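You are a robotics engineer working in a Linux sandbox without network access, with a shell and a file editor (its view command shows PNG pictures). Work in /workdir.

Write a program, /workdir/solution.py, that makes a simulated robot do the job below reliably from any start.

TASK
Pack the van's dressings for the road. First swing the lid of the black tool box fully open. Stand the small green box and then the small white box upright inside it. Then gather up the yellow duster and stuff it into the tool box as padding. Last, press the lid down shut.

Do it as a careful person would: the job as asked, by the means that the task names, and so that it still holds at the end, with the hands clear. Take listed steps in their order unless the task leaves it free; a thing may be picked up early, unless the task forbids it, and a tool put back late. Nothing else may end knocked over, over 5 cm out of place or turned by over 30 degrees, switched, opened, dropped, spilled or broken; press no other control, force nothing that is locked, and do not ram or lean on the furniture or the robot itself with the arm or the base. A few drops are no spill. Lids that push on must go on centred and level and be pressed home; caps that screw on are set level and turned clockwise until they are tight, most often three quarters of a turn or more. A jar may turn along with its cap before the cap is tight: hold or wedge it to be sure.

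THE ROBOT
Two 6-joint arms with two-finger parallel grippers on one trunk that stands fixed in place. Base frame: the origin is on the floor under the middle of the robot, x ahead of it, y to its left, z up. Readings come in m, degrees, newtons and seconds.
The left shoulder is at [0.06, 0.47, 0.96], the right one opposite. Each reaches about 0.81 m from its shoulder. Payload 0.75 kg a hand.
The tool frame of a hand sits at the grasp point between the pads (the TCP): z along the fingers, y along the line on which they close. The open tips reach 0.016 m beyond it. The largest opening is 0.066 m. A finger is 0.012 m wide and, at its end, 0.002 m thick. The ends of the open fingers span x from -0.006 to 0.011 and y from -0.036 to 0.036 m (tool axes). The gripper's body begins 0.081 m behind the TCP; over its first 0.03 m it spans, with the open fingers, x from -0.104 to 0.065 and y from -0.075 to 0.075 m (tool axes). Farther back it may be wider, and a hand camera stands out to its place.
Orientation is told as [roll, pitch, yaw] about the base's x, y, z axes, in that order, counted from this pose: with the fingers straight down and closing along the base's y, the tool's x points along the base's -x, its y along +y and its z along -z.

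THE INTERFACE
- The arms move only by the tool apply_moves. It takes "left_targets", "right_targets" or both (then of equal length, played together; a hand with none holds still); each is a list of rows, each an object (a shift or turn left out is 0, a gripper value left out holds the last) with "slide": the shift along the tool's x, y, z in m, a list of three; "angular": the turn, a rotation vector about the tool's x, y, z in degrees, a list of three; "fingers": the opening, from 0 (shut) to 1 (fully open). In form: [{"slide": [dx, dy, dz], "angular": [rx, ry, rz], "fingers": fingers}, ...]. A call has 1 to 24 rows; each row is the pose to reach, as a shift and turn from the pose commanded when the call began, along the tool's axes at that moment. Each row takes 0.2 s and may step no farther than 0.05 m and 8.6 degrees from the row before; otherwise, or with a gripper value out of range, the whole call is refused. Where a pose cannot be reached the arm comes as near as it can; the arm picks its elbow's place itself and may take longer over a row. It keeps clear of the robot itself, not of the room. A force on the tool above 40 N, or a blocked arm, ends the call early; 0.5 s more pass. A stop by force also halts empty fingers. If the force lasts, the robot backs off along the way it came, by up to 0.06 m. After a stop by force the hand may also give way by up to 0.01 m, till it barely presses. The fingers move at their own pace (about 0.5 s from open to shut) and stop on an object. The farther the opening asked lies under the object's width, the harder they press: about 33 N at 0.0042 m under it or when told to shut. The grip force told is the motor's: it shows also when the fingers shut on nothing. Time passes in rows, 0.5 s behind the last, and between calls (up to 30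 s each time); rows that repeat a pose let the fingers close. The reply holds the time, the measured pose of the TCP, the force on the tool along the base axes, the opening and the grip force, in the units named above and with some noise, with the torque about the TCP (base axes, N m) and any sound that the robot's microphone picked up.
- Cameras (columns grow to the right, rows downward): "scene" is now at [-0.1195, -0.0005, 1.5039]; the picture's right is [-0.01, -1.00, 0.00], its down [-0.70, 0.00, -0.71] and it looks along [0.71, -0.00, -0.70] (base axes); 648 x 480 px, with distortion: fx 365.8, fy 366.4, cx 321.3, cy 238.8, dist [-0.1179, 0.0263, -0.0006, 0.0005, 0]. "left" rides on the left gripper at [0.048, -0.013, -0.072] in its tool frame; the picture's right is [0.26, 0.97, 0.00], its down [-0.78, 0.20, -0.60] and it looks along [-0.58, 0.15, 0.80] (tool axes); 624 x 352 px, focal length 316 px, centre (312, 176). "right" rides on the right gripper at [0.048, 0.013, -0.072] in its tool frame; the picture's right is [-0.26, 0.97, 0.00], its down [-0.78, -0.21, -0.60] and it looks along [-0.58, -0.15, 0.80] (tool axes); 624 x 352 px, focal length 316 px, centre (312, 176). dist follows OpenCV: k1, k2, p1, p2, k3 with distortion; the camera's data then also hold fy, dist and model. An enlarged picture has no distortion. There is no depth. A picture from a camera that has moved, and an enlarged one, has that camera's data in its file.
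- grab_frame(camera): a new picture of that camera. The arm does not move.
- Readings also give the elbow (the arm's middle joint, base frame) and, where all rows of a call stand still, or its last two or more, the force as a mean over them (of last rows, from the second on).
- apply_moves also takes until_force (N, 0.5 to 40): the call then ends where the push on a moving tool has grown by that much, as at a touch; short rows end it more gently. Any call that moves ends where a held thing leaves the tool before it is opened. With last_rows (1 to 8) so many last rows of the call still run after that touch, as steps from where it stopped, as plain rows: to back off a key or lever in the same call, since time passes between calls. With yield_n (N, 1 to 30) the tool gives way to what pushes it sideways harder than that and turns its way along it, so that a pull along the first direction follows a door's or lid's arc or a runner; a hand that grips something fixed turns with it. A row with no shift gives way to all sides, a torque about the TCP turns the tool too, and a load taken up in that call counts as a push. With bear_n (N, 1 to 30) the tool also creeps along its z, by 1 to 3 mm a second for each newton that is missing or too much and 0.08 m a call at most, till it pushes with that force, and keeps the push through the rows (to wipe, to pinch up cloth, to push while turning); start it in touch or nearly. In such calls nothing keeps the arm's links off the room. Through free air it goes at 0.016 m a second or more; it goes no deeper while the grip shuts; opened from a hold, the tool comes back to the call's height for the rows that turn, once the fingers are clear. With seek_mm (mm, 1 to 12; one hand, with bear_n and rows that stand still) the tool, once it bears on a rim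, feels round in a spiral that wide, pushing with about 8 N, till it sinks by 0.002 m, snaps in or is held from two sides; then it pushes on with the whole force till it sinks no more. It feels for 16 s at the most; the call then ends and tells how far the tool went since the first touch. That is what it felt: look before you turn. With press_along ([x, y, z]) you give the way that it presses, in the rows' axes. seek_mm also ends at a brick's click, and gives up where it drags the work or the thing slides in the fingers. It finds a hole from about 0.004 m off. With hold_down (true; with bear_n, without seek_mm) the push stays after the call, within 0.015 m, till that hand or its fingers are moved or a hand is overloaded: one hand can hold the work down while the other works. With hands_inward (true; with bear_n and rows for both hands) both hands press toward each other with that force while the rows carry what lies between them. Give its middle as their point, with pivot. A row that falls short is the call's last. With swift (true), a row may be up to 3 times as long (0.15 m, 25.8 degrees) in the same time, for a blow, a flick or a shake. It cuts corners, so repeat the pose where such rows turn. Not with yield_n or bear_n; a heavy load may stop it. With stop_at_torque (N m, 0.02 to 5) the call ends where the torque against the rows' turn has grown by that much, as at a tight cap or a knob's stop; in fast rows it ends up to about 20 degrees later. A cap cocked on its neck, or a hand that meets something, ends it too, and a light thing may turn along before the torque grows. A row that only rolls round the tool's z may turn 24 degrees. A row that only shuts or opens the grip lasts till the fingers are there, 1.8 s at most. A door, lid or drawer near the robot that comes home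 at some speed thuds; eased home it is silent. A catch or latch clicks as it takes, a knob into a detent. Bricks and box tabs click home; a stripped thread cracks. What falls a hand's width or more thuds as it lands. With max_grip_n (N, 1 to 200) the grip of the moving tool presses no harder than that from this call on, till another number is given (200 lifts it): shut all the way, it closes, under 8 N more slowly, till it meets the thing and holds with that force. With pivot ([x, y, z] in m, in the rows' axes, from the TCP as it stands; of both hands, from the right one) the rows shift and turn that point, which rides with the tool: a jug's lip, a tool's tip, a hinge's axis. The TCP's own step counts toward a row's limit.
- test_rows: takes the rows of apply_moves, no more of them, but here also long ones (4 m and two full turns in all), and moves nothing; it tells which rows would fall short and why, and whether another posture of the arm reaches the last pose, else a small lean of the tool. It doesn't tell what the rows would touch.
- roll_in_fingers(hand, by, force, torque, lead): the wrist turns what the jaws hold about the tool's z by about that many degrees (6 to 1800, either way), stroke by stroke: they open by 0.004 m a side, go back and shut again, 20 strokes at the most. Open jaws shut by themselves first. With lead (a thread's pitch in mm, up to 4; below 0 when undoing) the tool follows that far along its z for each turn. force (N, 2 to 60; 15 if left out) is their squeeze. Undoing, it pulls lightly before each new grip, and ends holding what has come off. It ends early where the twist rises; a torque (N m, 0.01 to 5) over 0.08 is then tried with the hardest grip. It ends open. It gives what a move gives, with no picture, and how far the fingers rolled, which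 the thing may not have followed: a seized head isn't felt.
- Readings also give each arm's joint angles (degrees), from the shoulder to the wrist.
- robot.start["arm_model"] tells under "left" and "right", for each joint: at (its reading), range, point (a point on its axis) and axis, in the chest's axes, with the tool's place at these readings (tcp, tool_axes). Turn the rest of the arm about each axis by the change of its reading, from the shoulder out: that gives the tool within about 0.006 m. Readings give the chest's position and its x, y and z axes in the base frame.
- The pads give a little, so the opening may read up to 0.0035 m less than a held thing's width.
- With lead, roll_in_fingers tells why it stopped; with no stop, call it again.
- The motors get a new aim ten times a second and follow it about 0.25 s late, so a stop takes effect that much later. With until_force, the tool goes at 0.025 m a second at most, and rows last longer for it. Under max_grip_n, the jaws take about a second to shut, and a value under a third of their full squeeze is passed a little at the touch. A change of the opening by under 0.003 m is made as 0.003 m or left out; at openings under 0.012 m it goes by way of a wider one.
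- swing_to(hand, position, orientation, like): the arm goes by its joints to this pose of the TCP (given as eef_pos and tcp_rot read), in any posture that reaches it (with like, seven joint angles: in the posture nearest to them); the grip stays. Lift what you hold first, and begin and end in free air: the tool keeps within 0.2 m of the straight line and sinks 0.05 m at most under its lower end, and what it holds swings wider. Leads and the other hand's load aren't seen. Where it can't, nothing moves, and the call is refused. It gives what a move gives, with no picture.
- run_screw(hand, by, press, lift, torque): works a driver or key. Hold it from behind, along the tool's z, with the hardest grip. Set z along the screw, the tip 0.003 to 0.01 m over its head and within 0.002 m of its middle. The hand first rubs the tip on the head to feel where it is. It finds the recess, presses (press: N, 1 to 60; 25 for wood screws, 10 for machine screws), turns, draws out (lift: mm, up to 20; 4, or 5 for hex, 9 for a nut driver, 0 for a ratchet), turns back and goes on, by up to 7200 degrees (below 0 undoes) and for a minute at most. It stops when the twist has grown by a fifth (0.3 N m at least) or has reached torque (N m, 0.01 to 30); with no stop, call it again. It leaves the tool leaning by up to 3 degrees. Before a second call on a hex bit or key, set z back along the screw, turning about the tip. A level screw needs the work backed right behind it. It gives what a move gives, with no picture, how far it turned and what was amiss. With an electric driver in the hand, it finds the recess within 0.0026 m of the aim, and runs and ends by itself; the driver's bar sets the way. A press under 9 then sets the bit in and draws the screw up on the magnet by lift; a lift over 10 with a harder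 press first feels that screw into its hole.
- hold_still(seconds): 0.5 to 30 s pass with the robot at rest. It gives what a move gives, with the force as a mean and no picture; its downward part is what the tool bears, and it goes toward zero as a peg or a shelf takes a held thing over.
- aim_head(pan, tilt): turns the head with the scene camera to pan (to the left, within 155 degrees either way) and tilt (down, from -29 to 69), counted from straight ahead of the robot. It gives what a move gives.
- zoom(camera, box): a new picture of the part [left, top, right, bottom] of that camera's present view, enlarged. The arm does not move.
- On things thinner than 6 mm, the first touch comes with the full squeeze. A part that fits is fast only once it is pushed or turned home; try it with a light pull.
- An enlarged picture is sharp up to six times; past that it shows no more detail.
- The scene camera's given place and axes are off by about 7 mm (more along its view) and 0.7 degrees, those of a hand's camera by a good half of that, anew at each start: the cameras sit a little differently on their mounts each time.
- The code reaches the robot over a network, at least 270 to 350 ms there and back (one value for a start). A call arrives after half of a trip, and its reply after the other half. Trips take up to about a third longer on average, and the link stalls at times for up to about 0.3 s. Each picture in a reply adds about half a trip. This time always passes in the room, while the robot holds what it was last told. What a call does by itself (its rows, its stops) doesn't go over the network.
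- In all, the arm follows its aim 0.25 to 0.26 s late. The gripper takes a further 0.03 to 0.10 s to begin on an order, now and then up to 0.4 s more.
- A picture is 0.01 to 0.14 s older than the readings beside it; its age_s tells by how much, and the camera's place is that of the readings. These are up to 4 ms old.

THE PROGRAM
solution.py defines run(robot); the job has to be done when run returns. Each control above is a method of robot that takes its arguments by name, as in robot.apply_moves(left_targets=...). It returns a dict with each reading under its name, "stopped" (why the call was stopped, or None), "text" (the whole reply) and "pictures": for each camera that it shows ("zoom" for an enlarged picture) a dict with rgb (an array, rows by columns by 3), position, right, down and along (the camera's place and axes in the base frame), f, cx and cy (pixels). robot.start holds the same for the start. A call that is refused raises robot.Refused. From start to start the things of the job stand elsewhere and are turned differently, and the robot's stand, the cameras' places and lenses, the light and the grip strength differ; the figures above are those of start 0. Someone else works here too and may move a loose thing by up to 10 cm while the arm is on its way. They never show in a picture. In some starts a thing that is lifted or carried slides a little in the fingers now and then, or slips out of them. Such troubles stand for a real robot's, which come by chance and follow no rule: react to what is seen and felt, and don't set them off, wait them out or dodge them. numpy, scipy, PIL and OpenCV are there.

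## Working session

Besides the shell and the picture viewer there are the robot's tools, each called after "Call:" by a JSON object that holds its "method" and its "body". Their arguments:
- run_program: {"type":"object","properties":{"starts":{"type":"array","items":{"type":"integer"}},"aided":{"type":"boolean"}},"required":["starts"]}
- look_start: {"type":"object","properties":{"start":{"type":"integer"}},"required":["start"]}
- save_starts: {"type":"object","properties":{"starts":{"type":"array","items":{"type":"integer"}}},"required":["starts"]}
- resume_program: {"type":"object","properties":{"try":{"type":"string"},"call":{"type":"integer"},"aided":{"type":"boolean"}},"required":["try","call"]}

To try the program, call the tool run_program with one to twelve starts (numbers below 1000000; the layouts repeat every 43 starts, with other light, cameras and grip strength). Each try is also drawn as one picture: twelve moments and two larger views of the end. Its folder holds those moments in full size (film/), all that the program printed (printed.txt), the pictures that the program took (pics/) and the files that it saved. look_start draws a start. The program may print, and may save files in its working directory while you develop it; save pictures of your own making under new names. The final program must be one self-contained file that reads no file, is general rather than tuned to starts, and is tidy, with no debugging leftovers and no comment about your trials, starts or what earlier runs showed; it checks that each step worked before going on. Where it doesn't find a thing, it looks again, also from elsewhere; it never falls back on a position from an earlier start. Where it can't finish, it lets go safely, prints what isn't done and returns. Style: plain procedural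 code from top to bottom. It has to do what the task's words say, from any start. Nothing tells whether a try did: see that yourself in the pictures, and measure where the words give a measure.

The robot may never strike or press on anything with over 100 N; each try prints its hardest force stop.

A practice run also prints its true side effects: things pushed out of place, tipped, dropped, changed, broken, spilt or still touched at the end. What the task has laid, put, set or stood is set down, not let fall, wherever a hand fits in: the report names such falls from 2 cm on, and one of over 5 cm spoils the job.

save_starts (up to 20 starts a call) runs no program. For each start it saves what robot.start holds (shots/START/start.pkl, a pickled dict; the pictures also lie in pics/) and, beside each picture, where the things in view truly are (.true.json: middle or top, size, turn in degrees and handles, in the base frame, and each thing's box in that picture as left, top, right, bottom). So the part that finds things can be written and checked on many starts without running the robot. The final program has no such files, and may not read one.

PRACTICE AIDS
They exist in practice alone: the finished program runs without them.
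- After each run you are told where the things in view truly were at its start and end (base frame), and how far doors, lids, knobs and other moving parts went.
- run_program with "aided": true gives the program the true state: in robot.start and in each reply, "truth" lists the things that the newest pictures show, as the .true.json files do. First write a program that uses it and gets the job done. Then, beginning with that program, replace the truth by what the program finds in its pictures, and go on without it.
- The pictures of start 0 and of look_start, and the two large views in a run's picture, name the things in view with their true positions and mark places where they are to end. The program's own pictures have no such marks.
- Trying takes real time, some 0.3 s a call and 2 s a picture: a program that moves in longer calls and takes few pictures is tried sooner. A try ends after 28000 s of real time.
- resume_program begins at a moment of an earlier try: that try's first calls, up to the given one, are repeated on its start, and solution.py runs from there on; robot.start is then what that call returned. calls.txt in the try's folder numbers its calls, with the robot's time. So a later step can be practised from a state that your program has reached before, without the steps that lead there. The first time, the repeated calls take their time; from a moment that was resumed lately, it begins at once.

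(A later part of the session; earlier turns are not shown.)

```bash
cd /workdir && cat src/g_steps.py
```

```text
# ---------------------------------------------------------------- getting about

def attempts(job, count, what):
    """Count the tries at a step; later ones choose their poses with more variety."""
    for attempt in range(count):
        job["variety"] = 0.003 * attempt
        yield attempt
    raise Failed(what)


def park(job, sides=SHOULDER, lid_angles=()):
    """Send arms home, clear of the lid also at angles to which it may have swung."""
    blocks = obstacles(job) + [b for angle in lid_angles for b in lid_blocks(job["box"], angle)]
    for side in sides:
        if not any(stride(job[side]["q"], HOME) < 0.01 or travel(job, side, HOME, blocks) for _ in range(4)):
            raise Failed(f"the {side} arm is held back")


def approach(job, plan, opening, **options):
    """Bring the plan's arm to its first pose, with the other arm out of the way."""
    if plan["room"] < 0:
        return False
    side = plan["side"]
    park(job, SHOULDER.keys() - {side})
    if abs(opening - job[side]["opening"]) > 0.002:
        set_fingers(job, side, opening)
    if not travel(job, side, joints_for(side, *plan["poses"][0]), **options):
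        return False
    settle(job, side)
    return True


def shift_box(job, distance):
    plan = plan_box_shift(job, distance)
    if approach(job, plan, 0.0):
        slide_through(job, plan["side"], plan["poses"][1:], 0.008)
        back = shifted(plan["poses"][-1], (-0.035 * np.sign(distance), 0, 0))
        slide_through(job, plan["side"], [back, shifted(back, 0.05 * UP)])
        job["box"][0] += distance
    park(job)
    see_box(job)


# ---------------------------------------------------------------- opening the lid

def lid_overlap(job):
    """How far the fully open lid would reach into the pegboard."""
    corners = [(s * x, y, LID_DEPTH + z) for s in (-1, 1) for x, y, z in ((0.197, LID_REACH, 0), (0.07, 0.117, 0.033))]
    return lid_point(job["box"], LID_OPEN, corners)[:, 0].max() - job["back"] - 0.02


def open_lid(job):
    """Push the lid past its balance, and draw the box nearer if the pegboard holds the lid back."""
    for attempt in attempts(job, 6, "the lid is not fully open"):
        overlap, before = lid_overlap(job), job["box"][0]
        lacking = max(overlap, 0.11 * (LID_OPEN - job["lid"])) if overlap > -0.012 else 0
        if job["lid"] < rad(80) or job["lid"] < rad(95) and lacking == 0:
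            plan = plan_lid_push(job, np.linspace(job["lid"], max(rad(86 + 3 * attempt), job["lid"] + rad(12)), 3))
            if approach(job, plan, 0.0):
                slide_through(job, plan["side"], plan["poses"][1:], 0.014)
                slide_through(job, plan["side"], plan["poses"][::-1], 0.035)
            park(job, lid_angles=[rad(87), LID_OPEN])
            see_box(job)
        elif lacking > 0.005 and job["drawn"] < 0.04:
            shift_box(job, -lacking - 0.012)
            job["drawn"] += before - job["box"][0]
        else:
            job["lid"] = LID_OPEN
            return


# ---------------------------------------------------------------- the cartons

def in_box(job, point):
    return np.all(np.abs(in_box_frame(job["box"], point)[:2]) < BOX_HALF)


def peer_at(job, name, point):
    plan = plan_look(job, point)
    return approach(job, plan, WIDEST) and see_carton(job, name, plan["side"], point)


def find_carton(job, name):
    """Look for a carton where it was last seen, then everywhere: from the head, then from close by."""
    last = [job["cartons"][name]["centre"]] if name in job["cartons"] else []
    if not any(peer_at(job, name, point) for point in last if in_box(job, point)):
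        park(job)
        if not (any(spot_carton(job, name, point) for point in last + wide_places(job))
                or any(peer_at(job, name, point) for point in last + close_places(job))):
            raise Failed(f"the {name} box is not in sight")
    if job["cartons"][name]["size"][2] < CARTONS[name][2]:
        raise Failed(f"the {name} box lies flat, too wide for the fingers")


def holds_carton(job, side):
    return 0.033 < grip_width(job, side) < 0.047


def pick_pose(carton, pick):
    return grip_poses(carton_top(carton), carton["axes"], pick["point"], pick["axes"])


def take_carton(job, name, pick):
    """Look at the carton from close by, grip it and lift it a little."""
    side, planned = pick["side"], pick_pose(job["cartons"][name], pick)
    if not (approach(job, {**pick, "poses": [shifted(planned, own=LOOK)]}, pick["opening"])
            and see_carton(job, name, side, job["cartons"][name]["centre"])):
        return False
    pose = pick_pose(job["cartons"][name], pick)
    twist = Rotation.from_matrix(pose[1].T @ planned[1]).magnitude()
    if np.linalg.norm(pose[0] - planned[0]) > 0.03 or twist > rad(15):
        return False
    before = shifted(pose, own=(0, 0, -0.045))
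    reach(job, side, before)
    settle(job, side)
    if reach(job, side, shifted(pose, own=(0, 0, -0.012)), 0.008) and reach(job, side, pose, 0.008):
        settle(job, side)
        set_fingers(job, side, 0.0, max_grip_n=12)
        if holds_carton(job, side):
            reach(job, side, shifted(pose, 0.04 * UP))
        if holds_carton(job, side):
            return True
    set_fingers(job, side, pick["opening"])
    reach(job, side, before)
    return False


def stand_carton(job, name, plan):
    """Carry the held carton to its place, set it down by feel, let go and rise."""
    side, pick, pose = plan["side"], plan["pick"], plan["poses"][-1]
    balls = carton_balls(CARTONS[name])
    balls[:, :3] = (balls[:, :3] - UP * CARTONS[name][2] / 2 - pick["point"]) @ pick["held"]
    if not (approach(job, plan, 0.0, blocks=obstacles(job, [name]), load={"balls": balls, "hangs": False}, pace=0.025)
            and holds_carton(job, side)):
        return False
    landed = all(reach(job, side, shifted(pose, height * UP), 0.012) for height in (0.06, 0.028))
    if landed and holds_carton(job, side):
        bear(job, side, -UP, 3, 16)
        take_over(job, side)
        set_fingers(job, side, RELEASE)
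        job["cartons"][name] = plan["carton"]
    reach(job, side, plan["poses"][0])
    return landed


def pack_carton(job, name):
    for _ in attempts(job, 8, f"the {name} box does not stand in the tool box"):
        plan = plan_transfer(job, name)
        if plan["room"] >= 0 and take_carton(job, name, plan["pick"]):
            side = plan["side"]
            for _ in attempts(job, 4, f"the {name} box cannot be set down"):
                if stand_carton(job, name, plan) or not holds_carton(job, side):
                    break
                see_box(job)
                if in_box(job, plan["carton"]["centre"]):
                    plan = {**plan, **plan_placing(job, side, name, box_spots(job, name), [plan["pick"]])}
        find_carton(job, name)
        if in_box(job, job["cartons"][name]["centre"]):
            return


# ---------------------------------------------------------------- the duster

CLOTH = {"balls": np.array([(0, 0, -0.06, 0.035), (0, 0, -0.12, 0.04), (0, 0, -0.18, 0.035)]), "hangs": True}


def holds_cloth(job, side):
    return grip_width(job, side) > 0.0008


def take_duster(job, side, point, force):
    """Press the open fingertips on the cloth, pinch up a fold and lift it till it hangs."""
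    plan = plan_duster_lift(job, side, point)
    if not approach(job, plan, WIDEST):
        return False
    above, touch = plan["poses"][:2]
    slide_through(job, side, [shifted(touch, 0.008 * UP)])
    bear(job, side, -UP, force, 10)
    job[side]["opening"] = 0.0
    bear(job, side, -UP, force, 7, max_grip_n=200)
    take_over(job, side)
    if holds_cloth(job, side):
        return slide_through(job, side, plan["poses"][2:], 0.02) and holds_cloth(job, side)
    slide_through(job, side, [above])
    return False


def lower_duster(job, plan):
    side = plan["side"]
    if not approach(job, plan, 0.0, load=CLOTH, pace=0.025) or not holds_cloth(job, side):
        return False
    call(job, "hold_still", seconds=1)
    slide_through(job, side, plan["poses"][1:], 0.012)
    set_fingers(job, side, 0.04)
    slide_through(job, side, plan["poses"][-2:0:-1], 0.015)
    return True


def pack_duster(job):
    for attempt in attempts(job, 6, "the duster is not in the tool box"):
        park(job)
        see_box(job)
        point = find_duster(job)
        if point is None:
            return
        if take_duster(job, "left", point, 16 + 4 * attempt):
            lower_duster(job, plan_duster_drop(job, "left"))
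            for x in (-0.09, 0.09):
                plan = plan_look(job, box_point(job["box"], [x, 0, 0.1]))
                if approach(job, plan, WIDEST):
                    look(job, plan["side"])


# ---------------------------------------------------------------- shutting the lid

def draw_lid(job, plan):
    """Pinch the lid, bear down a little so that the box stays, draw the lid over and let it down."""
    side, poses = plan["side"], plan["poses"]
    reach(job, side, poses[1], 0.015)
    settle(job, side)
    set_fingers(job, side, 0.0, max_grip_n=6)
    if grip_width(job, side) < 0.002:
        set_fingers(job, side, RELEASE)
        reach(job, side, poses[0])
        return
    for pose, drop in zip(poses[1:4], (0.007, 0.007, 0)):
        reach(job, side, shifted(pose, -drop * UP), 0.014)
    set_fingers(job, side, 0.03)
    for pose in poses[4:]:
        reach(job, side, pose, 0.016)
    job["lid"] = 0.0


def lower_lid(job):
    """Bring the lid past its balance: from behind where a finger fits there, else by its side wall."""
    push = plan_lid_push(job, np.linspace(job["lid"], min(rad(52), job["lid"] - rad(15)), 4))
    pinch = plan_lid_pinch(job)
    if push["room"] > min(0.015, pinch["room"]) or job["lid"] < rad(85):
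        if approach(job, push, 0.0):
            slide_through(job, push["side"], push["poses"][1:], 0.016)
            job["lid"] = 0.0
    elif approach(job, pinch, RELEASE):
        draw_lid(job, pinch)


def press_lid(job, force):
    plan = plan_lid_press(job)
    if not approach(job, plan, 0.0):
        return False
    side, (above, touch) = plan["side"], plan["poses"]
    slide_through(job, side, [shifted(touch, 0.004 * UP)], 0.012)
    bear(job, side, -UP, force, 18)
    take_over(job, side)
    slide_through(job, side, [above])
    return job["clicked"]


def shut_lid(job):
    job["clicked"], force = False, 18
    stood = job["box"][0] + job["drawn"]
    for _ in attempts(job, 8, "the lid is not pressed shut"):
        park(job)
        see_box(job)
        if job["lid"] > rad(25):
            lower_lid(job)
        elif job["drawn"] > 0:
            shift_box(job, np.clip(stood - job["box"][0], 0, 0.05) + 0.008)
            job["drawn"] = 0
        elif press_lid(job, 10 if job["clicked"] else force):
            return
        else:
            force = 30


# ---------------------------------------------------------------- the job

def let_go(job, side):
    """Set down whatever the hand holds, right below it, and open the fingers."""
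    if job[side]["opening"] == 0 and holds_cloth(job, side):
        position, axes = pose_now(job, side)
        for _ in range(4):
            bear(job, side, -UP, 3, 24)
        take_over(job, side)
        set_fingers(job, side, RELEASE)
        slide_through(job, side, [(position, axes)])


def run(robot):
    job = {"robot": robot, "reply": robot.start, "left": {"opening": WIDEST}, "right": {"opening": WIDEST},
           "mount": np.zeros(6), "cartons": {}, "drawn": 0.0, "clicked": False, "variety": 0.0,
           "random": np.random.default_rng(0)}
    try:
        for side in SHOULDER:
            take_over(job, side)
        survey(job)
        open_lid(job)
        for name in CARTONS:
            find_carton(job, name)
        job["end"] = choose_end(job)
        for name in CARTONS:
            pack_carton(job, name)
        pack_duster(job)
        shut_lid(job)
        park(job)
    except Failed as failure:
        print("Not done:", failure)
        for side in SHOULDER:
            let_go(job, side)
```

```bash
cd /workdir && cat src/f_see.py
```

```text
# ---------------------------------------------------------------- measuring in pictures

EDGE_FACES = np.array([(a * np.eye(3)[i - 2], b * np.eye(3)[i - 1])
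                       for i in range(3) for a in (-1, 1) for b in (-1, 1)])
EDGE_WAYS = np.repeat(np.eye(3), 4, 0)


def view_of(picture, mount=np.zeros(6)):
    """A picture with its camera's pose, set right by a shift and a turn along the camera's own axes."""
    axes = np.stack([picture[key] for key in ("right", "down", "along")], -1)
    return {**picture, "position": picture["position"] + axes @ mount[:3],
            "axes": axes @ Rotation.from_rotvec(mount[3:]).as_matrix()}


def project(view, points):
    x, y, z = np.moveaxis((np.float32(points) - np.float32(view["position"])) @ np.float32(view["axes"]), -1, 0)
    x, y = x / np.maximum(z, 0.01), y / np.maximum(z, 0.01)
    if "dist" in view:
        k1, k2, p1, p2 = map(float, view["dist"][:4])
        r = x * x + y * y
        bulge = 1 + r * (k1 + r * k2) + 2 * (p1 * y + p2 * x)
        x, y = x * bulge + p2 * r, y * bulge + p1 * r
    return float(view["cx"]) + float(view["f"]) * x, float(view["cy"]) + float(view.get("fy", view["f"])) * y


def sample(view, image, points):
    """The image's values at points of the room; not a number where they lie outside it."""
    u, v = (np.float32(c).reshape(len(points), -1) for c in project(view, points))
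    values = cv2.remap(np.asarray(image, np.float32), u, v, cv2.INTER_LINEAR, borderValue=(np.nan,) * 4)
    return values.reshape(points.shape[:-1] + image.shape[2:])


def pixels_per_metre(view, point):
    return view["f"] / max((point - view["position"]) @ view["axes"][:, 2], 0.08)


def blur(image, pixels):
    return cv2.GaussianBlur(np.float32(image), (0, 0), max(pixels, 0.5))


def wipe(image, pixels):
    """The image without its dark specks and lines of up to that radius."""
    return cv2.morphologyEx(image, cv2.MORPH_CLOSE,
                            cv2.getStructuringElement(cv2.MORPH_ELLIPSE, (2 * max(round(pixels), 1) + 1,) * 2))


def balanced(view):
    """The logarithms of red, green and blue, counted from the picture's white."""
    levels = np.log(blur(view["rgb"], 0.5) + 10)
    least = levels.min(-1)
    return levels - np.median(levels[least >= np.percentile(least, 88)], 0)


def unlike_black(view):
    """An image that is 0 on black things and 1 on light, blue or green ones."""
    levels = balanced(view)
    colour = np.maximum(blur(levels[..., 1:].max(-1) - levels[..., 0], 1) - 0.08, 0)
    return wipe(np.clip((levels.max(-1) + 4 * colour + 1.05) / 0.7, 0, 1), 2)


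def pale_yellow(view):
    red, green, blue = np.moveaxis(blur(balanced(view), 1), -1, 0)
    return (np.abs(red - green - 0.04) < 0.1) & (np.abs(green - blue - 0.58) < 0.28) & (green > -1.6)


def edge_points(view, cuboids, reach, radius=0.0, count=12):
    """For rows of cuboids with rounded edges: points just inside and just outside each edge,
    each edge's apparent length, and how many of its two faces are turned to the camera."""
    centres, frames, half = cuboids
    first, second = EDGE_FACES[:, 0], EDGE_FACES[:, 1]
    radius = np.reshape(radius, (-1, 1))
    middles, ways = (first + second) * (half - radius), EDGE_WAYS * half
    eye = (view["position"] - centres)[:, None] @ frames - middles
    a, b = (eye * first).sum(-1, keepdims=True), (eye * second).sum(-1, keepdims=True)
    outward = np.sign(a) * (a * second - b * first) / np.hypot(a, b)
    to_room = np.swapaxes(frames, -1, -2)
    runs = np.float32(np.linspace(-0.85, 0.85, count)[:, None] * (ways @ to_room)[:, :, None])
    inner, outer = (runs + np.float32(centres[:, None] + (middles + (radius + s) * outward) @ to_room)[:, :, None]
                    for s in (-reach, reach))
    lengths = 2 * ways.sum(-1) * np.hypot(a, b)[..., 0] / np.linalg.norm(eye, axis=-1)
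    return inner, outer, lengths, (a[..., 0] > 0) * 1 + (b[..., 0] > 0)


def first_hit(view, cuboids, points):
    """What part of the way to each point a ray from the camera goes before it meets the cuboid."""
    centres, frames, half = (np.float32(part) for part in cuboids)
    eye = (np.float32(view["position"]) - centres)[..., None, :] @ frames
    rays = (np.float32(points) - np.float32(view["position"])).reshape(len(points), -1, 3) @ frames + 1e-9
    middle, span = -eye / rays, half / np.abs(rays)
    enter, leave = (functools.reduce(pick, np.moveaxis(middle + s * span, -1, 0))
                    for pick, s in ((np.maximum, -1), (np.minimum, 1)))
    return np.where((enter < leave) & (leave > 0), enter, np.inf).reshape(points.shape[:-1])


def outline_score(view, image, cuboids, reach, radius=0.0, count=12, beside=None):
    """The length of outline along which the image rises outwards, less a part of the rest."""
    inner, outer, lengths, faces = edge_points(view, cuboids, reach, radius, count)
    support = np.nan_to_num(sample(view, image, outer) - sample(view, image, inner) - 0.2)
    if beside is not None:
        support *= np.isinf(first_hit(view, (*beside[:2], beside[2] + 0.006), outer))
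    return (support.mean(-1) * lengths * (faces == 1)).sum(-1)


def peaks(trials, scores, apart, count):
    """The best trials that differ from each other."""
    found = []
    for _ in range(count):
        found.append(trials[np.argmax(scores)])
        scores = np.where(np.all(np.abs(trials - found[-1]) < apart, -1), -np.inf, scores)
    return found


def refine(score, guess, spread, rounds):
    """Climb to a score's peak by drawing trials round the best ones so far."""
    rng = np.random.default_rng(0)
    shape = np.diag(spread) ** 2
    for _ in range(rounds):
        trials = rng.multivariate_normal(guess, shape, 160)
        best = trials[np.argsort(-score(trials))[:16]]
        shape = 0.3 * shape + 0.7 * (best - guess).T @ (best - guess) / len(best)
        guess = best.mean(0)
    return guess, score(guess[None])[0]


def mount_score(view, image, reach, mounts):
    """How well the deck's outline fits a picture if the camera is off by each of these shifts and turns."""
    undo = view["axes"] @ Rotation.from_rotvec(-mounts[:, 3:]).as_matrix() @ view["axes"].T
    centres = view["position"] + apply(undo, DECK_MIDDLE - view["position"] - mounts[:, :3] @ view["axes"].T)
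    return (outline_score(view, image, (centres, undo, DECK_HALF), reach, count=60)
            - 0.002 * ((mounts / MOUNT_ERROR) ** 2).sum(-1))


def camera_mount(view):
    """How the scene camera is off its given pose, from the robot's own deck."""
    mount, levels = np.zeros(6), balanced(view)
    for reach, spread in ((0.012, 1), (0.003, 0.5)):
        image = blur(levels.max(-1) - levels.min(-1) / 2, 0.6 * reach * pixels_per_metre(view, DECK_MIDDLE))
        mount = refine(functools.partial(mount_score, view, image, reach), mount, spread * MOUNT_ERROR, 25)[0]
    return mount


def table_back(view):
    """The x of the table's far edge, where its light top ends."""
    x, y = np.meshgrid(np.arange(0.15, 1.0, 0.001), np.arange(-0.45, -0.1, 0.01), indexing="ij")
    levels = sample(view, balanced(view)[..., 1], np.stack([x, y, 0 * x + TABLE_Z], -1))
    light = np.nan_to_num(np.clip((levels + 1.3) / 0.8, 0, 1))
    top = ndimage.uniform_filter1d(light, 301, 0, mode="constant", origin=150)
    fall = np.maximum(light[:-8] - light[8:], 0) * top[:-8] ** 8
    return x[np.argmax(blur(fall, 2).sum(1)), 0]


def box_cuboids(trials):
    """Tub and lid of tool boxes given as rows of (x, y, yaw, lid angle)."""
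    feet = np.column_stack([trials[:, :2], np.full(len(trials), TABLE_Z)])
    frames = turn(2, trials[:, 2])
    lids = frames @ turn(0, -trials[:, 3])
    tub, lid = (np.array([*(BOX_HALF + 0.0015), height / 2]) for height in (BOX_HEIGHT, LID_DEPTH + 0.003))
    return ((feet + UP * tub[2], frames, tub),
            (feet + apply(frames, HINGE) + apply(lids, [0, -HINGE[1], lid[2]]), lids, lid))


def box_score(view, image, reach, trials):
    tub, lid = box_cuboids(trials)
    rise = EDGE_FACES[:, :, 2].sum(-1)
    return (outline_score(view, image, tub, reach, 0.014 * (rise <= 0), beside=lid)
            + outline_score(view, image, lid, reach, 0.012 * (rise >= 0), beside=tub)
            - np.abs(trials[:, 3] - np.clip(trials[:, 3], 0, LID_OPEN + 0.05)))


def fit_box(view, trials):
    """The tool box that best fits a picture's dark outline, from rough trials, and its score."""
    scale = pixels_per_metre(view, np.array([*trials[:, :2].mean(0), TABLE_Z + BOX_HEIGHT]))
    rough, fair, fine = (functools.partial(box_score, view, blur(unlike_black(view), 0.6 * reach * scale), reach)
                         for reach in (0.022, 0.008, 0.003))
    scores = np.concatenate([rough(part) for part in np.array_split(trials, len(trials) // 2000 + 1)])
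    spread = np.array([0.015, 0.015, 0.08, 0.1])
    fits = [refine(fair, guess, spread, 7) for guess in peaks(trials, scores, 5 * spread, 5)]
    return refine(fine, max(fits, key=lambda fit: fit[1])[0], 0.25 * spread, 12)


def carton_images(view, name, scale):
    """The picture with its print wiped off and the named carton's marks as a fourth colour,
    and how much the surroundings of each place look like that carton."""
    levels = balanced(view)
    plain = wipe(levels, 0.002 * scale)
    red, green, blue = np.moveaxis(levels, -1, 0)
    paint = np.clip((np.minimum(green - red, 2 * (green - blue)) - 0.2) / 0.2, 0, 1) * (green > -2.1)
    paper = (plain[..., 1] > -1.1) & (np.ptp(plain, axis=-1) < 0.25)
    ink = np.clip((plain[..., 1] - green - 0.05) / 0.2, 0, 1) * paper
    near_paint, near_ink = np.minimum(3 * blur(paint, 0.008 * scale), 1), np.minimum(9 * blur(ink, 0.005 * scale), 1)
    if name == "green":
        near_ink *= np.minimum(3 * blur(near_paint, 0.01 * scale), 1)
        return np.dstack([plain, paint]), np.maximum(near_paint, near_ink)
    return np.dstack([plain, ink]), near_ink * blur(paper, 0.002 * scale) - near_paint


def carton_cuboids(size, trials):
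    """Cartons given as rows of (x, y, z, yaw, lean about x, lean about y)."""
    return trials[:, :3], turn(0, trials[:, 4]) @ turn(1, trials[:, 5]) @ turn(2, trials[:, 3]), size / 2


def carton_likeness(view, likeness, size, trials):
    centres, frames, half = carton_cuboids(size, trials)
    inside = 0.7 * half * np.array(list(itertools.product((-1, 0, 1), repeat=3)))
    return np.nan_to_num(sample(view, likeness, centres[:, None] + inside @ np.swapaxes(frames, -1, -2))).mean(-1)


def carton_score(view, plain, likeness, size, reach, trials):
    """How well cartons' edges and faces match a picture; parts behind dark things count a little."""
    inner, outer, lengths, faces = edge_points(view, carton_cuboids(size, trials), reach)
    inner, outer = (sample(view, plain, points).reshape(-1, 12, 3, 4, 4).mean(-2) for points in (inner, outer))
    step = np.tanh(np.abs(outer - inner)[..., :3].mean(-1) / 0.12) - outer[..., 3] * (faces == 1)[..., None]
    hidden = ~(inner[..., 1] > -1.7) | np.isnan(step)
    weights = lengths * (faces > 0)
    edges = (np.where(hidden, 0.3, step).mean(-1) * weights).sum(-1) / weights.sum(-1)
    afloat = trials[:, 2] - size[2] / 2 - ground(trials[:, 0])
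    doubt = (afloat / 0.1) ** 2 + (trials[:, 4:] ** 2).sum(-1)
    return 0.5 * edges + 0.5 * carton_likeness(view, likeness, size, trials) - doubt


def fit_carton(view, name, size, point, span, loose):
    """The carton of that size which best fits a picture within a span of a point, and its score.
    A loose fit lets it lean and float, as it seems to do for a hand's camera."""
    scale = pixels_per_metre(view, point)
    plain, likeness = carton_images(view, name, scale)
    rough, fine = (functools.partial(carton_score, view, blur(plain, 0.5 * reach * scale), likeness, size, reach)
                   for reach in (0.004, 0.0016))
    x, y = grid(*(middle + np.linspace(-span, span, 2 * round(span / 0.01) + 1) for middle in point[:2]))
    places = np.column_stack([x, y, ground(x) + size[2] / 2, 0 * x, 0 * x, 0 * x])
    x, y, yaw = grid(np.linspace(-0.018, 0.018, 7), np.linspace(-0.018, 0.018, 7), rad(np.arange(0, 180, 15)))
    likely = peaks(places, carton_likeness(view, likeness, size, places), 0.03, 4) + [places[len(places) // 2]]
    trials = np.vstack([place + np.column_stack([x, y, 0 * x, yaw, 0 * x, 0 * x]) for place in likely])
    spread = np.array([0.004, 0.004, 0.006 * loose, 0.1, 0.04 * loose, 0.04 * loose])

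    def surprise(rows):
        return np.clip(2 * np.linalg.norm(rows[..., :2] - point[:2], axis=-1) - 0.04, 0, 0.07)

    guesses = peaks(trials, rough(trials) - surprise(trials), [0.008, 0.008, 0.02, 0.3, 1, 1], 5)
    fit, score = max((refine(fine, guess, spread, 10) for guess in guesses), key=lambda fit: fit[1] - surprise(fit[0]))
    top = fit[:3] + carton_cuboids(size, fit[None])[1][0, :, 2] * size[2] / 2
    return {"centre": top - UP * size[2] / 2, "axes": turn(2, fit[3]), "size": size}, score


# ---------------------------------------------------------------- looking

def look(job, camera):
    picture = call(job, "grab_frame", camera=camera)["pictures"][camera]
    return view_of(picture, job["mount"] * (camera == "scene"))


def zoom_on(job, point, span):
    """An enlarged scene picture round a point, which spans about that length from top to bottom."""
    whole = np.array(job["view"]["rgb"].shape[1::-1])
    half = whole / 2 * min(span * pixels_per_metre(job["view"], point) / whole[1], 1)
    middle = np.clip(project(job["view"], point), half, whole - half)
    reply = call(job, "zoom", camera="scene", box=[round(v) for v in (*(middle - half), *(middle + half))])
    return view_of(reply["pictures"]["zoom"], job["mount"])


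def find_box(job):
    """Search the whole table for the tool box, turning the head if it is not in sight."""
    for pan, tilt in ((0, 50), (0, 42), (20, 50), (-20, 50)):
        call(job, "aim_head", pan=pan, tilt=tilt)
        view = job["view"] = look(job, "scene")
        job["back"] = table_back(view)
        trials = np.stack(grid(job["back"] - np.arange(0.06, 0.34, 0.03), np.arange(-0.45, 0.6, 0.03), HEADINGS,
                               [0, LID_POISED, LID_OPEN]), -1)
        dark = sample(view, blur(unlike_black(view), 12), box_cuboids(trials)[0][0]) < 0.7
        fit, score = fit_box(view, trials[dark]) if dark.any() else (None, 0)
        if score > 0.15:
            job["box"], job["lid"] = fit[:3], fit[3]
            return
    raise Failed("the tool box is not in sight")


def see_box(job):
    """Measure the tool box and its lid anew; True if both are where they were thought to be."""
    before = np.array([*job["box"], job["lid"]])
    near = np.linspace(-0.12, 0.12, 9)
    trials = np.stack(grid(before[0] + near, before[1] + near, before[2] + rad([-30, -15, 0, 15, 30]),
                           rad(np.arange(0, 106, 15))), -1)
    fit, score = fit_box(zoom_on(job, box_point(job["box"], 0.15 * UP), 0.68), trials)
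    if score > 0.1:
        job["box"], job["lid"] = fit[:3], min(fit[3], LID_OPEN)
    else:
        find_box(job)
    return np.all(np.abs([*job["box"], job["lid"]] - before) < [0.015, 0.015, rad(6), rad(12)])


def hidden_by_box(job, view, points):
    tub, lid = box_cuboids(np.array([[*job["box"], job["lid"]]]))
    return np.minimum(first_hit(view, tub, points), first_hit(view, lid, points)) < 1


def wide_places(job):
    """Points round which a few enlarged scene pictures cover the table and the deck."""
    return ([np.array([job["back"] - TABLE_DEPTH / 2, y, TABLE_Z + 0.04]) for y in (-0.3, 0.1, 0.5)]
            + [DECK_MIDDLE + (0.1, y, 0.04) for y in (-0.18, 0.18)])


def close_places(job):
    """Points all over the table for a hand's camera, first those that the tool box hides most."""
    x, y = grid(job["back"] - np.array([0.09, 0.27]), np.arange(-0.5, 0.7, 0.16))
    points = np.stack([x, y, 0 * x + TABLE_Z + 0.04], -1)
    around = points[:, None] + np.stack(grid(*[np.linspace(-0.08, 0.08, 5)] * 2, [0]), -1)
    outside = np.any(np.abs(in_box_frame(job["box"], around)[..., :2]) > BOX_HALF, -1)
    hidden = hidden_by_box(job, job["view"], around.reshape(1, -1, 3)).reshape(outside.shape)
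    return list(points[np.argsort(-(hidden * (0.2 + outside)).sum(-1), kind="stable")])


def measure_carton(job, name, view, point, by_hand):
    """Note where a picture shows the carton, standing or lying flat. False if it is not plain to see."""
    span = 0.15 if by_hand else 0.24
    carton, score = fit_carton(view, name, CARTONS[name], point, span, by_hand)
    if score > 0.45:
        flat, flat_score = fit_carton(view, name, CARTONS[name][[0, 2, 1]], carton["centre"], 0.05, by_hand)
        if flat_score > score + 0.04:
            carton, score = flat, flat_score
    if score < 0.7:
        return False
    if name in job["cartons"] and carton["axes"][:, 0] @ job["cartons"][name]["axes"][:, 0] < 0:
        carton["axes"] = carton["axes"] @ turn(2, np.pi)
    job["cartons"][name] = carton
    return True


def spot_carton(job, name, point):
    return measure_carton(job, name, zoom_on(job, point, 0.36), point, by_hand=False)


def see_carton(job, name, side, point):
    return measure_carton(job, name, look(job, side), point, by_hand=True)


def find_duster(job):
    """The middle of what lies of the duster on the table or the deck, or None."""
    view = look(job, "scene")
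    x, y = np.meshgrid(np.arange(0, job["back"], 0.005), np.arange(-0.6, 0.9, 0.005), indexing="ij")
    points = np.stack([x, y, ground(x)], -1)
    borne = (x > job["back"] - TABLE_DEPTH) | (x < DECK_MIDDLE[0] + DECK_HALF[0])
    cloth = (sample(view, pale_yellow(view), points) > 0.5) & borne & ~hidden_by_box(job, view, points)
    labels, count = ndimage.label(ndimage.binary_opening(cloth, iterations=2))
    patch = max((points[labels == k + 1] for k in range(count)), key=len, default=[])
    if len(patch) < 100:
        return None
    return patch[np.argmin(np.linalg.norm(patch - patch.mean(0), axis=-1))]


def survey(job):
    call(job, "aim_head", pan=0, tilt=68)
    job["mount"] = camera_mount(look(job, "scene"))
    find_box(job)
    see_box(job)
    for name in CARTONS:
        spot_carton(job, name, wide_places(job)[0])
```

```bash
cd /workdir/dev && cat mk.sh dbg.py wrap.py lidonly.py noduster.py showlog.py f6.py f7.py data.py lay.py
```

```text
#!/bin/bash
cd /workdir; cat src/[a-g]_*.py dev/dbg.py dev/wrap.py "$@" > solution.py; python3 -m pyflakes solution.py 2>/dev/null | grep -v "redefinition\|multiple imports" | head; python3 -c "import ast;ast.parse(open('solution.py').read())"


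# ---- development only
import pickle, time
_LOG = []
_call = call
def call(job, control, **arguments):
    r = _call(job, control, **arguments)
    d = {k: v for k, v in r.items() if k != 'pictures'}
    side = arguments.get('hand') or ('left' if 'left_targets' in arguments else 'right' if 'right_targets' in arguments else None)
    d.update(tag=control, side=side, args={k: v for k, v in arguments.items() if 'targets' not in k},
             want={s: job[s].get('q') for s in ('left', 'right')}, slack={s: job[s].get('slack') for s in ('left', 'right')},
             trim={s: job[s].get('trim') for s in ('left', 'right')}, note=list(_NOTES), cpu=time.process_time(),
             rows=len(arguments.get(f'{side}_targets', [])),
             world=pickle.loads(pickle.dumps({k: job.get(k) for k in ('box', 'lid', 'cartons', 'back')})))
    _NOTES.clear()
    _LOG.append(d)
    pickle.dump(_LOG, open('log.pkl', 'wb'))
    if 'truth' in r: job['truth'] = r['truth']
    return r
_NOTES = []
def note(*a):
    _NOTES.append(' '.join(str(np.round(x, 3)) if isinstance(x, (float, np.ndarray, np.floating)) else str(x) for x in a))
def use_truth(job):
    T = {}
    for t in job.get('truth') or job['robot'].start['truth']:
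        if t['name'] == 'tool box' and 'centre' not in t: continue
        T[t['name']] = t
    if 'tool box' in T: b = T['tool box']; job['box'] = np.array([b['centre'][0], b['centre'][1], rad(b['yaw'])])
    if 'tool box lid' in T: job['lid'] = rad(T['tool box lid']['now'])
    if 'van duster' in T and 'back' not in job: job['back'] = T['van duster']['centre'][0] + 0.182
    for n, k in (('green', 'bandage box'), ('white', 'gauze box')):
        if k in T: job['cartons'][n] = {'centre': np.array(T[k]['centre']), 'axes': turn(2, rad(T[k]['yaw'])), 'size': CARTONS[n]}
    return T
def _wrap(name):
    f = globals()[name]
    def g(job, *a, **k):
        t = time.process_time(); r = f(job, *a, **k)
        if isinstance(r, dict): note(name, *[x for x in a if isinstance(x, str)], r.get('side'), 'room', r['room'], 'pick', r.get('pick', {}).get('room'), 'cpu %.1f' % (time.process_time() - t))
        elif not (name in ('travel', 'reach') and r): note(name, *[x for x in a if isinstance(x, str)], '->', r)
        return r
    globals()[name] = g
for _n in 'plan_lid_push plan_lid_pinch plan_lid_press plan_box_shift plan_duster_lift plan_look choose_end take_carton stand_carton take_duster lower_duster press_lid travel reach find_duster lid_overlap'.split(): _wrap(_n)
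_take = take_carton
def take_carton(job, name, pick):
    note('TAKE', name, pick['side'], 'room', pick['room']); return _take(job, name, pick)
_stand = stand_carton
def stand_carton(job, name, plan):
    note('STAND', name, 'room', plan['room'], plan['carton']['centre']); return _stand(job, name, plan)
_fitc = fit_carton
def fit_carton(view, name, size, point, span, loose):
    c, s = _fitc(view, name, size, point, span, loose)
    note('fit', name, 'flat' if size[2] < .05 else 'up', c['centre'], '%.0f' % np.degrees(np.arctan2(c['axes'][1, 0], c['axes'][0, 0])), '%.2f' % s); return c, s
_fitb = fit_box
def fit_box(view, trials):
    f, s = _fitb(view, trials); note('fitbox', f[:2], '%.1f lid %.1f  %.2f' % (*np.degrees(f[2:]), s)); return f, s
_run = run
def run(robot):
    try: _run(robot)
    finally: print(*_NOTES, sep='\n')
def pack_duster(job): pass
def pack_carton(job, name): pass
def find_carton(job, name): pass
def choose_end(job): return 1
def pack_duster(job): pass
import pickle,sys,numpy as np
sys.path.insert(0,'/workdir/dev')
from lay import *
S=load_src('a','b')
L=pickle.load(open(sys.argv[1]+'/log.pkl','rb'))
a=int(sys.argv[2]) if len(sys.argv)>2 else 0; b=int(sys.argv[3]) if len(sys.argv)>3 else 10**6
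np.set_printoptions(precision=1,suppress=True,linewidth=200)
known=('eef_pos','tcp_rot','wrist_force','moment','grip_width','finger_force','joint angles','elbow','joints allow','chest','head pan','mean force')
last={}
def iv(v): return '['+' '.join('%d'%round(x) for x in v)+']'
for i,d in enumerate(L):
    ch=[]
    for t in d.get('truth',[]):
        n=t['name']
        if n=='tool box lid': v='%.1f'%t['now']
        elif n in('tool box','bandage box','gauze box') and 'centre' in t: v=iv(np.array(t['centre'])*1000)+'%d/%d'%(t['yaw'],t['tilt'])
        else: continue
        if last.get(n)!=v: ch.append({'tool box lid':'lid','tool box':'box','bandage box':'G','gauze box':'W'}[n]+v)
        last[n]=v
    if not a<=i+1<=b: continue
    for n in d['note']: print('   #',n)
    s=d['side']
    if 't' not in d or not s:
        print(i+1,d['tag'],d['args'].get('camera',''),*ch); continue
    q=np.radians(np.delete(d[s+'_joint angles'],2))*([1]*6 if s=='right' else [-1,1,1,-1,1,-1])
    e=(S.tool_pose(s,q)[0]-S.tool_pose(s,d['want'][s])[0])*1000
    extra=[l for l in d['text'].split('\n') if not l.startswith('t:') and not any(k in l for k in known)]
    print(i+1,d['tag'][:2],s[0],d['t'],iv(np.array(d[s+'_eef_pos'])*1000),'e',iv(e) if abs(e).max()<60 else '..','F',iv(d[s+'_wrist_force']),'g%.1f/%d'%(d[s+'_grip_width']*1000,d[s+'_finger_force']),*ch,*extra)
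from lay import *
import time,sys
S=load_src('a','b','c','e'); globals().update({k:v for k,v in S.__dict__.items() if k[0]!='_'})
def d(p):
    if 'side' not in p: return '     none    '
    z=p['poses'][1][1][:,2]
    return '%s%3d t%3d h%4d'%(p['side'][0],max(-99,p['room']*1000),np.degrees(np.arccos(-z[2])),np.degrees(np.arctan2(z[1],z[0])))
def push(job,angles,sides=('left','right'),verbose=0):
    x, y, gap, heading, tilt, roll = grid([-0.18,-.165,.165,0.18], [0.11,0.15, 0.19], [0.015], rad(np.r_[-105:-29:7.5,30:106:7.5]), rad(np.arange(45, 121, 15)), rad(np.arange(0,360,45)))
    spots, axes = np.stack([x, y, 0 * x], -1), tool_axes(heading, tilt, roll)
    poses = [against_lid(job["box"], angles[0], spots, axes, False, gap[:, None])]
    stages = [(poses[0], obstacles(job), 0.0)]
    for angle in angles:
        poses.append(against_lid(job["box"], angle, spots, axes, False))
        stages += [(poses[-1], obstacles({**job, "lid": angle}), None), (poses[-1], obstacles(job, ["lid"]), 0.0)]
    p=choose(job, stages, poses, 0.05 * (0.19 - y), 0.03,sides)
    if 'side' in p:
        p['y']=y[p['index']]
        if verbose:
            k=p['index']; print([int(1000*clearance(p['side'],joints_for(p['side'],P[0][k],P[1][k]),b,o)[0]) for P,b,o in stages])
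    return p
if __name__=='__main__':
  for i in (7,11,12,16,18,19,20,23,28,29,30,32,37,38,42):
    line='%2d'%i
    for drag in (0,.04,.08):
        w=truth_world(things_of(i),S); w['variety']=0; w['random']=np.random.default_rng(0); w['lid']=LID_OPEN; w['cartons']={}
        if drag==0: line+=' front %3d'%((w['box'][0]-w['back']+.365)*1e3)
        w['box'][0]-=drag
        p=push(w,rad([105,87,70,52])); line+=' | '+d(p)+' y%.2f'%p.get('y',0)
    w['box'][0]+=drag-(.035 if i in(11,30) else 0); w['lid']=rad(76)
    for s in SHOULDER: line+=' || '+d(push(w,rad([76,64,52]),[s]))
    print(line,flush=True)
from lay import *
S=load_src('a','b','c','e'); globals().update({k:v for k,v in S.__dict__.items() if k[0]!='_'})
for i in (7,11,12,16,18,19,20,23,28,29,30,32,37,38,42):
    w=truth_world(things_of(i),S); w['variety']=0; w['random']=np.random.default_rng(0); w['lid']=LID_OPEN; w['cartons']={}
    if i in (11,30): w['box'][0]-=.037
    p=plan_lid_pinch(w)
    if 'side' not in p: print(i,'none'); continue
    q=np.degrees([joints_for(p['side'],*x) for x in p['poses']])
    print(i,p['side'],'room %.0f'%(p['room']*1e3),'tilts',[int(np.degrees(np.arccos(-x[1][2,2]))) for x in p['poses'][1:-1]],'h %.0f'%np.degrees(np.arctan2(*p['poses'][1][1][1::-1,2])),in_box_frame(w['box'],p['poses'][1][0]).round(3),'qmin',q.min(0).astype(int),'qmax',q.max(0).astype(int))
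import glob,pickle,json,os,numpy as np
from kin0 import loadpic
def run_pics(run):
    """(file, picture, truth dict by name (accumulated), log entry)"""
    L=pickle.load(open(run+'/log.pkl','rb'))
    fs=[f for f in sorted(glob.glob(run+'/pics/*.png')) if '/000_' not in f]
    last={}
    for e in L:
        last={k:v for k,v in {**last,**e}.items() if k.startswith(('left_','right_'))}; e.update(last)
    es=[e for e in L if e['tag'] in('zoom','grab_frame')]
    T={}; out=[]
    for f,e in zip(fs,es):
        now={t['name']:t for t in e.get('truth',[]) if 'centre' in t}
        T={**T,**now}
        out.append((f,loadpic(f),dict(T),now,e))
    return out
import json,pickle,numpy as np
def truth_world(things,S,world=None):
    T={}
    for t in things:
        if t['name']=='tool box' and 'centre' not in t: continue
        T[t['name']]=t
    w=world if world is not None else {'cartons':{}}
    if 'tool box' in T: b=T['tool box']; w['box']=np.array([b['centre'][0],b['centre'][1],np.radians(b['yaw'])])
    if 'tool box lid' in T: w['lid']=np.radians(T['tool box lid']['now'])
    if 'van duster' in T and 'back' not in w: w['back']=T['van duster']['centre'][0]+0.182; w['duster']=np.array(T['van duster']['centre'])
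    for n,k in (('green','bandage box'),('white','gauze box')):
        if k in T: w['cartons'][n]={'centre':np.array(T[k]['centre']),'axes':S.turn(2,np.radians(T[k]['yaw'])),'size':S.CARTONS[n]}
    return w
def things_of(i):
    return [t for c in ['left','right','scene'] for t in json.load(open(f'/workdir/shots/{i}/pics/000_{c}.true.json'))['things']]
def load_src(*names):
    import types,glob
    S=types.ModuleType('S')
    for f in sorted(glob.glob('/workdir/src/?_*.py')):
        if not names or f.split('/')[-1][0] in names: exec(compile(open(f).read(),f,'exec'),S.__dict__)
    return S
```

```bash
cd /workdir/dev && ls ../runs/016_start66 ../runs/016_start66/film ../runs/016_start66/pics && python3 showlog.py ../runs/016_start66 | tail -50
```

```text
../runs/016_start66:
calls.txt
film
film.png
log.pkl
pics
printed.txt
solution.py

../runs/016_start66/film:
00_0s.png
01_7s.png
02_13s.png
03_25s.png
04_38s.png
05_54s.png
06_61s.png
07_74s.png
08_94s.png
09_104s.png
10_111s.png
11_118s.png

../runs/016_start66/pics:
000_left.json
000_left.png
000_right.json
000_right.png
000_scene.json
000_scene.png
004_scene.json
004_scene.png
006_scene.json
006_scene.png
007_zoom.json
007_zoom.png
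008_zoom.json
008_zoom.png
009_zoom.json
009_zoom.png
021_zoom.json
021_zoom.png
022_zoom.json
022_zoom.png
042_zoom.json
042_zoom.png
052_zoom.json
052_zoom.png
11 ap r 18.4 [473 -98 1138] e [7 -50 -15] F [-9 -17 -2] g0.0/19
12 ap r 19.8 [466 -48 1151] e [0 0 -2] F [-9 -15 -2] g0.0/18
13 ap r 24.5 [587 -46 1181] e [1 -1 -1] F [-19 -22 -5] g0.0/19 lid105.0 box[478 120 942]-89/0
14 ap r 27.2 [467 -48 1147] e [1 0 -6] F [11 19 0] g0.0/19
15 ap r 32.9 [351 -474 1132] e [52 -4 -26] F [13 4 8] g0.0/19
16 ap r 34.6 [299 -470 1155] e [0 0 -2] F [14 2 9] g0.0/19
17 zoom scene
   # fitbox [0.473 0.121] -88.2 lid 110.9  0.57
   # lid_overlap -> -0.034
18 zoom scene
   # fitbox [0.472 0.121] -88.2 lid 110.9  0.57
   # plan_lid_push left room -0.025 pick None cpu 0.1
   # plan_lid_pinch right room 0.016 pick None cpu 0.0
19 ap r 38.4 [299 -470 1155] e [-1 0 -2] F [11 0 8] g55.7/0
20 ap r 43.5 [560 -72 1145] e [0 0 -3] F [-10 -14 -2] g55.7/0
21 ap r 44.8 [560 -72 1144] e [0 0 -3] F [-10 -15 -2] g55.7/0
22 ap r 48.2 [631 -70 1146] e [1 -1 -1] F [-20 -20 -5] g55.7/0
23 ap r 53.5 [639 -82 1147] e [9 -12 0] F [-2 -7 1] g4.8/5 box[479 125 942]-88/0
24 ap r 54.7 [639 -82 1142] e [9 -12 1] F [17 11 10] g5.0/5 box[479 126 942]-88/0
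   # reach right -> False
25 ap r 58.0 [578 -83 1146] e [7 -11 -1] F [19 15 3] g4.8/5 lid81.3
   # reach right -> False
26 ap r 60.9 [517 -81 1127] e [6 -7 -9] F [16 15 0] g5.0/6 lid56.4 box[478 131 942]-89/0
   # reach right -> False
27 ap r 62.7 [517 -81 1126] e [6 -7 -9] F [-1 -2 0] g30.0/0 lid48.8 box[477 131 942]-89/0
28 ap r 65.0 [468 -75 1083] e [1 0 -15] F [14 19 -5] g30.2/0 lid36.8 box[468 130 942]-91/0
   # reach right -> False
29 ap r 66.8 [437 -76 1038] e [-2 0 -10] F [9 20 -2] g30.2/0 lid25.7
30 ap r 69.5 [361 -80 1080] e [0 -1 -11] F [7 15 -3] g30.0/0 lid40.8 box[416 111 942]-106/0
31 ap r 74.2 [298 -470 1155] e [-1 0 -2] F [11 1 8] g30.0/0 lid105.0 G[517 -222 912]69/0 W[513 -312 920]-32/0 box[402 -128 942]-102/0
32 zoom scene
   # fitbox [ 0.398 -0.124] -100.6 lid 106.8  0.62
   # plan_lid_push right room 0.031 pick None cpu 0.2
   # plan_lid_pinch left room 0.016 pick None cpu 0.1
33 ap r 78.6 [298 -471 1155] e [-2 -1 -2] F [8 1 4] g0.0/14
34 ap r 84.4 [564 -399 1049] e .. F [-17 4 -1] g0.0/14
35 ap r 86.7 [597 -348 1107] e [-1 2 -2] F [-20 3 1] g0.0/14
36 ap r 87.9 [598 -349 1109] e [0 1 -1] F [-14 2 2] g0.0/13
37 ap r 93.5 [436 -319 1152] e [-1 1 -2] F [15 -3 -2] g0.0/13 lid2.4 box[396 -125 942]-103/0
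38 ap r 98.8 [300 -469 1155] e [0 1 -2] F [0 -1 -10] g0.0/14
39 zoom scene
   # fitbox [ 0.395 -0.119] -102.8 lid 1.4  0.60
   # plan_lid_press right room 0.035 pick None cpu 0.0
40 ap r 104.0 [331 -106 1107] e [-1 0 -3] F [-15 -20 -16] g0.0/14
41 ap r 106.2 [331 -105 1080] e [-1 0 1] F [14 20 15] g0.0/13 lid2.0
42 ap r 110.6 [328 -106 1074] e [-4 0 -5] F [12 17 33] g0.0/14 lid-0.0 heard: click
43 sw r 111.6 [328 -106 1074] e [0 0 0] F [4 6 8] g0.0/14
44 ap r 113.9 [332 -106 1108] e [0 0 -2] F [-16 -20 -16] g0.0/14
   # press_lid -> True
45 ap r 118.3 [300 -470 1155] e [0 1 -2] F [12 1 12] g0.0/14
```

```bash
cd /workdir/dev && python3 sheet.py /tmp/a.jpg 2 1.0 ../runs/016_start66/film/05_54s.png ../runs/016_start66/film/06_61s.png ../runs/016_start66/film/07_74s.png ../runs/016_start66/pics/022_zoom.png; cat sheet.py; for r in 016_start73 016_start85 016_start63; do echo $r; python3 showlog.py ../runs/$r | grep -A14 plan_lid_pinch | cut -c1-150 | head -22; done
```

```text
import sys,cv2,numpy as np
out=sys.argv[1];cols=int(sys.argv[2]);sc=float(sys.argv[3]);fs=sys.argv[4:]
ims=[]
for f in fs:
    im=cv2.imread(f); im=cv2.resize(im,None,fx=sc,fy=sc,interpolation=cv2.INTER_AREA if sc<1 else cv2.INTER_CUBIC)
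    cv2.putText(im,f[-30:],(3,12),0,0.4,(0,0,255),1)
    ims.append(im)
H=max(i.shape[0] for i in ims);W=max(i.shape[1] for i in ims)
rows=(len(ims)+cols-1)//cols
S=np.zeros((rows*H,cols*W,3),np.uint8)
for k,im in enumerate(ims): S[k//cols*H:k//cols*H+im.shape[0],k%cols*W:k%cols*W+im.shape[1]]=im
cv2.imwrite(out,S)
016_start73
   # plan_lid_pinch right room 0.016 pick None cpu 0.1
31 ap r 79.3 [298 -469 1154] e [-2 1 -3] F [0 0 -2] g56.4/0
32 ap r 84.9 [422 -162 1146] e [1 -2 -2] F [1 1 5] g56.4/0
33 ap r 85.9 [421 -162 1145] e [0 -1 -2] F [2 1 6] g56.4/0
34 ap r 88.6 [489 -163 1146] e [-1 0 0] F [-10 -10 -2] g56.4/0
35 ap r 93.7 [491 -163 1147] e [1 0 1] F [-7 -8 0] g4.9/6 box[347 35 942]-92/0
36 ap r 95.0 [490 -162 1146] e [0 0 6] F [4 4 10] g4.9/6
37 ap r 97.3 [432 -166 1149] e [1 -5 1] F [11 11 2] g4.6/5 lid90.4 box[338 37 942]-95/0
38 ap r 99.8 [370 -160 1138] e [-1 -1 1] F [5 12 2] g4.9/6 lid63.1
39 ap r 102.0 [370 -160 1136] e [-1 -1 0] F [-2 -4 -1] g29.7/0 lid49.3 box[339 37 942]-95/0
40 ap r 104.1 [326 -158 1089] e [0 -1 -9] F [7 13 -5] g29.7/0 lid34.9
41 ap r 105.7 [296 -156 1041] e [-2 0 -6] F [4 14 -2] g30.0/0 lid24.7
42 ap r 108.5 [222 -155 1085] e [1 -1 -7] F [5 3 -13] g30.0/0 lid37.6 box[290 23 942]-109/0
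43 ap r 113.7 [299 -470 1156] e [0 0 -1] F [2 2 -8] g29.7/0 lid105.0 box[285 -10 942]-108/0
44 zoom scene
--
   # plan_lid_pinch left room 0.016 pick None cpu 0.1
45 ap r 118.4 [300 -470 1157] e [0 0 0] F [2 1 -7] g0.0/0
46 ap r 124.1 [367 -287 1266] e .. F [0 -1 4] g0.0/0
47 ap r 127.6 [464 -259 1146] e [-3 0 -2] F [1 0 6] g0.0/0
48 ap r 128.8 [465 -258 1144] e [-2 1 -4] F [-12 -2 0] g0.0/0
49 ap r 130.0 [467 -259 1148] e [1 1 -1] F [-8 -1 0] g0.0/0
016_start85
   # plan_lid_pinch left room 0.016 pick None cpu 0.1
19 ap l 36.8 [300 470 1158] e [0 0 0] F [0 0 -1] g56.0/0
20 ap l 42.5 [486 373 1171] e .. F [0 0 6] g56.0/0
21 ap l 44.6 [481 266 1144] e [-1 2 -4] F [0 0 6] g56.0/0
22 ap l 45.9 [481 263 1145] e [-1 -1 -3] F [-7 10 -2] g56.0/0
23 ap l 47.2 [482 262 1148] e [0 -3 0] F [-9 10 -3] g56.0/0
24 ap l 48.4 [483 265 1147] e [1 1 -2] F [10 -9 1] g56.0/0
25 ap l 51.2 [551 264 1148] e [-1 -2 0] F [-12 6 -3] g56.0/0
26 ap l 56.7 [555 272 1149] e [3 7 1] F [-4 10 0] g5.2/6 lid103.4 box[408 64 942]-90/0
27 ap l 57.9 [554 272 1149] e [2 7 8] F [10 -1 12] g5.3/7 lid103.0
28 ap l 60.6 [497 272 1151] e [0 8 4] F [13 -2 2] g5.0/6 lid81.2
29 ap l 63.5 [438 270 1130] e [1 5 -6] F [12 -6 -3] g5.3/7 lid56.5 box[407 61 942]-90/0
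30 ap l 65.8 [438 270 1130] e [1 5 -6] F [2 -1 1] g30.2/0 lid45.3
31 ap l 68.3 [392 263 1088] e [0 -1 -10] F [13 -12 -6] g30.4/1 lid36.1 box[398 62 942]-88/0
32 ap l 70.1 [363 264 1042] e [-2 0 -4] F [7 -13 -2] g30.4/0 lid25.9
--
   # plan_lid_pinch right room 0.016 pick None cpu 0.1
36 ap l 82.3 [300 470 1156] e [1 -1 -1] F [-7 0 -8] g0.0/17
37 ap l 88.2 [476 453 1272] e .. F [-1 2 6] g0.0/17
38 ap l 91.5 [515 406 1146] e [0 -1 -3] F [9 3 0] g0.0/17
39 ap l 92.8 [515 406 1148] e [0 -1 0] F [-4 -2 -5] g0.0/17
40 ap l 98.5 [340 353 1186] e [14 2 -2] F [12 4 -1] g0.0/17 lid2.2 box[331 161 942]-74/0
016_start63
   # plan_lid_pinch right room 0.016 pick None cpu 0.1
19 ap r 37.5 [300 -470 1157] e [0 0 0] F [2 0 2] g56.0/0
20 ap r 43.4 [509 -144 1214] e .. F [-5 -5 0] g56.0/0
21 ap r 45.2 [479 -63 1146] e [0 -3 -2] F [2 2 6] g56.0/0
22 ap r 46.4 [478 -60 1144] e [-1 1 -4] F [-9 -16 -3] g56.0/0
23 ap r 47.6 [479 -58 1149] e [0 3 1] F [-8 -16 -2] g56.0/0
24 ap r 48.9 [478 -58 1145] e [-1 2 -3] F [11 15 0] g56.0/0
25 ap r 51.7 [549 -52 1146] e [0 1 -2] F [-14 -16 -3] g56.0/0
26 ap r 56.6 [548 -49 1147] e [-1 4 -1] F [-11 -14 0] g5.1/7 box[380 126 942]-84/0
27 ap r 57.8 [548 -49 1146] e [0 3 6] F [11 13 12] g5.1/7
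28 ap r 60.4 [494 -63 1150] e [3 -5 4] F [14 15 4] g4.6/6 lid94.3 box[370 125 942]-88/0
29 ap r 63.0 [429 -66 1145] e [-3 0 9] F [7 14 6] g5.1/7 lid69.3
30 ap r 64.4 [428 -67 1142] e [-3 -1 6] F [4 9 3] g30.1/0
31 ap r 66.4 [387 -71 1094] e [0 -1 -5] F [7 16 -1] g30.1/0
32 ap r 68.2 [358 -74 1044] e [-2 0 -3] F [7 17 0] g30.1/0
--
   # plan_lid_pinch right room 0.016 pick None cpu 0.1
36 ap l 82.8 [483 300 1307] e .. F [-14 6 -16] g0.0/17
37 ap l 84.7 [491 304 1225] e [-1 0 3] F [-5 0 -2] g0.0/18
38 ap l 85.9 [492 305 1216] e [0 0 -7] F [4 -2 9] g0.0/18
39 ap l 87.1 [492 305 1217] e [0 0 -6] F [-15 3 -14] g0.0/18
40 ap l 88.3 [492 306 1225] e [1 1 2] F [-4 -1 -11] g0.0/18
```

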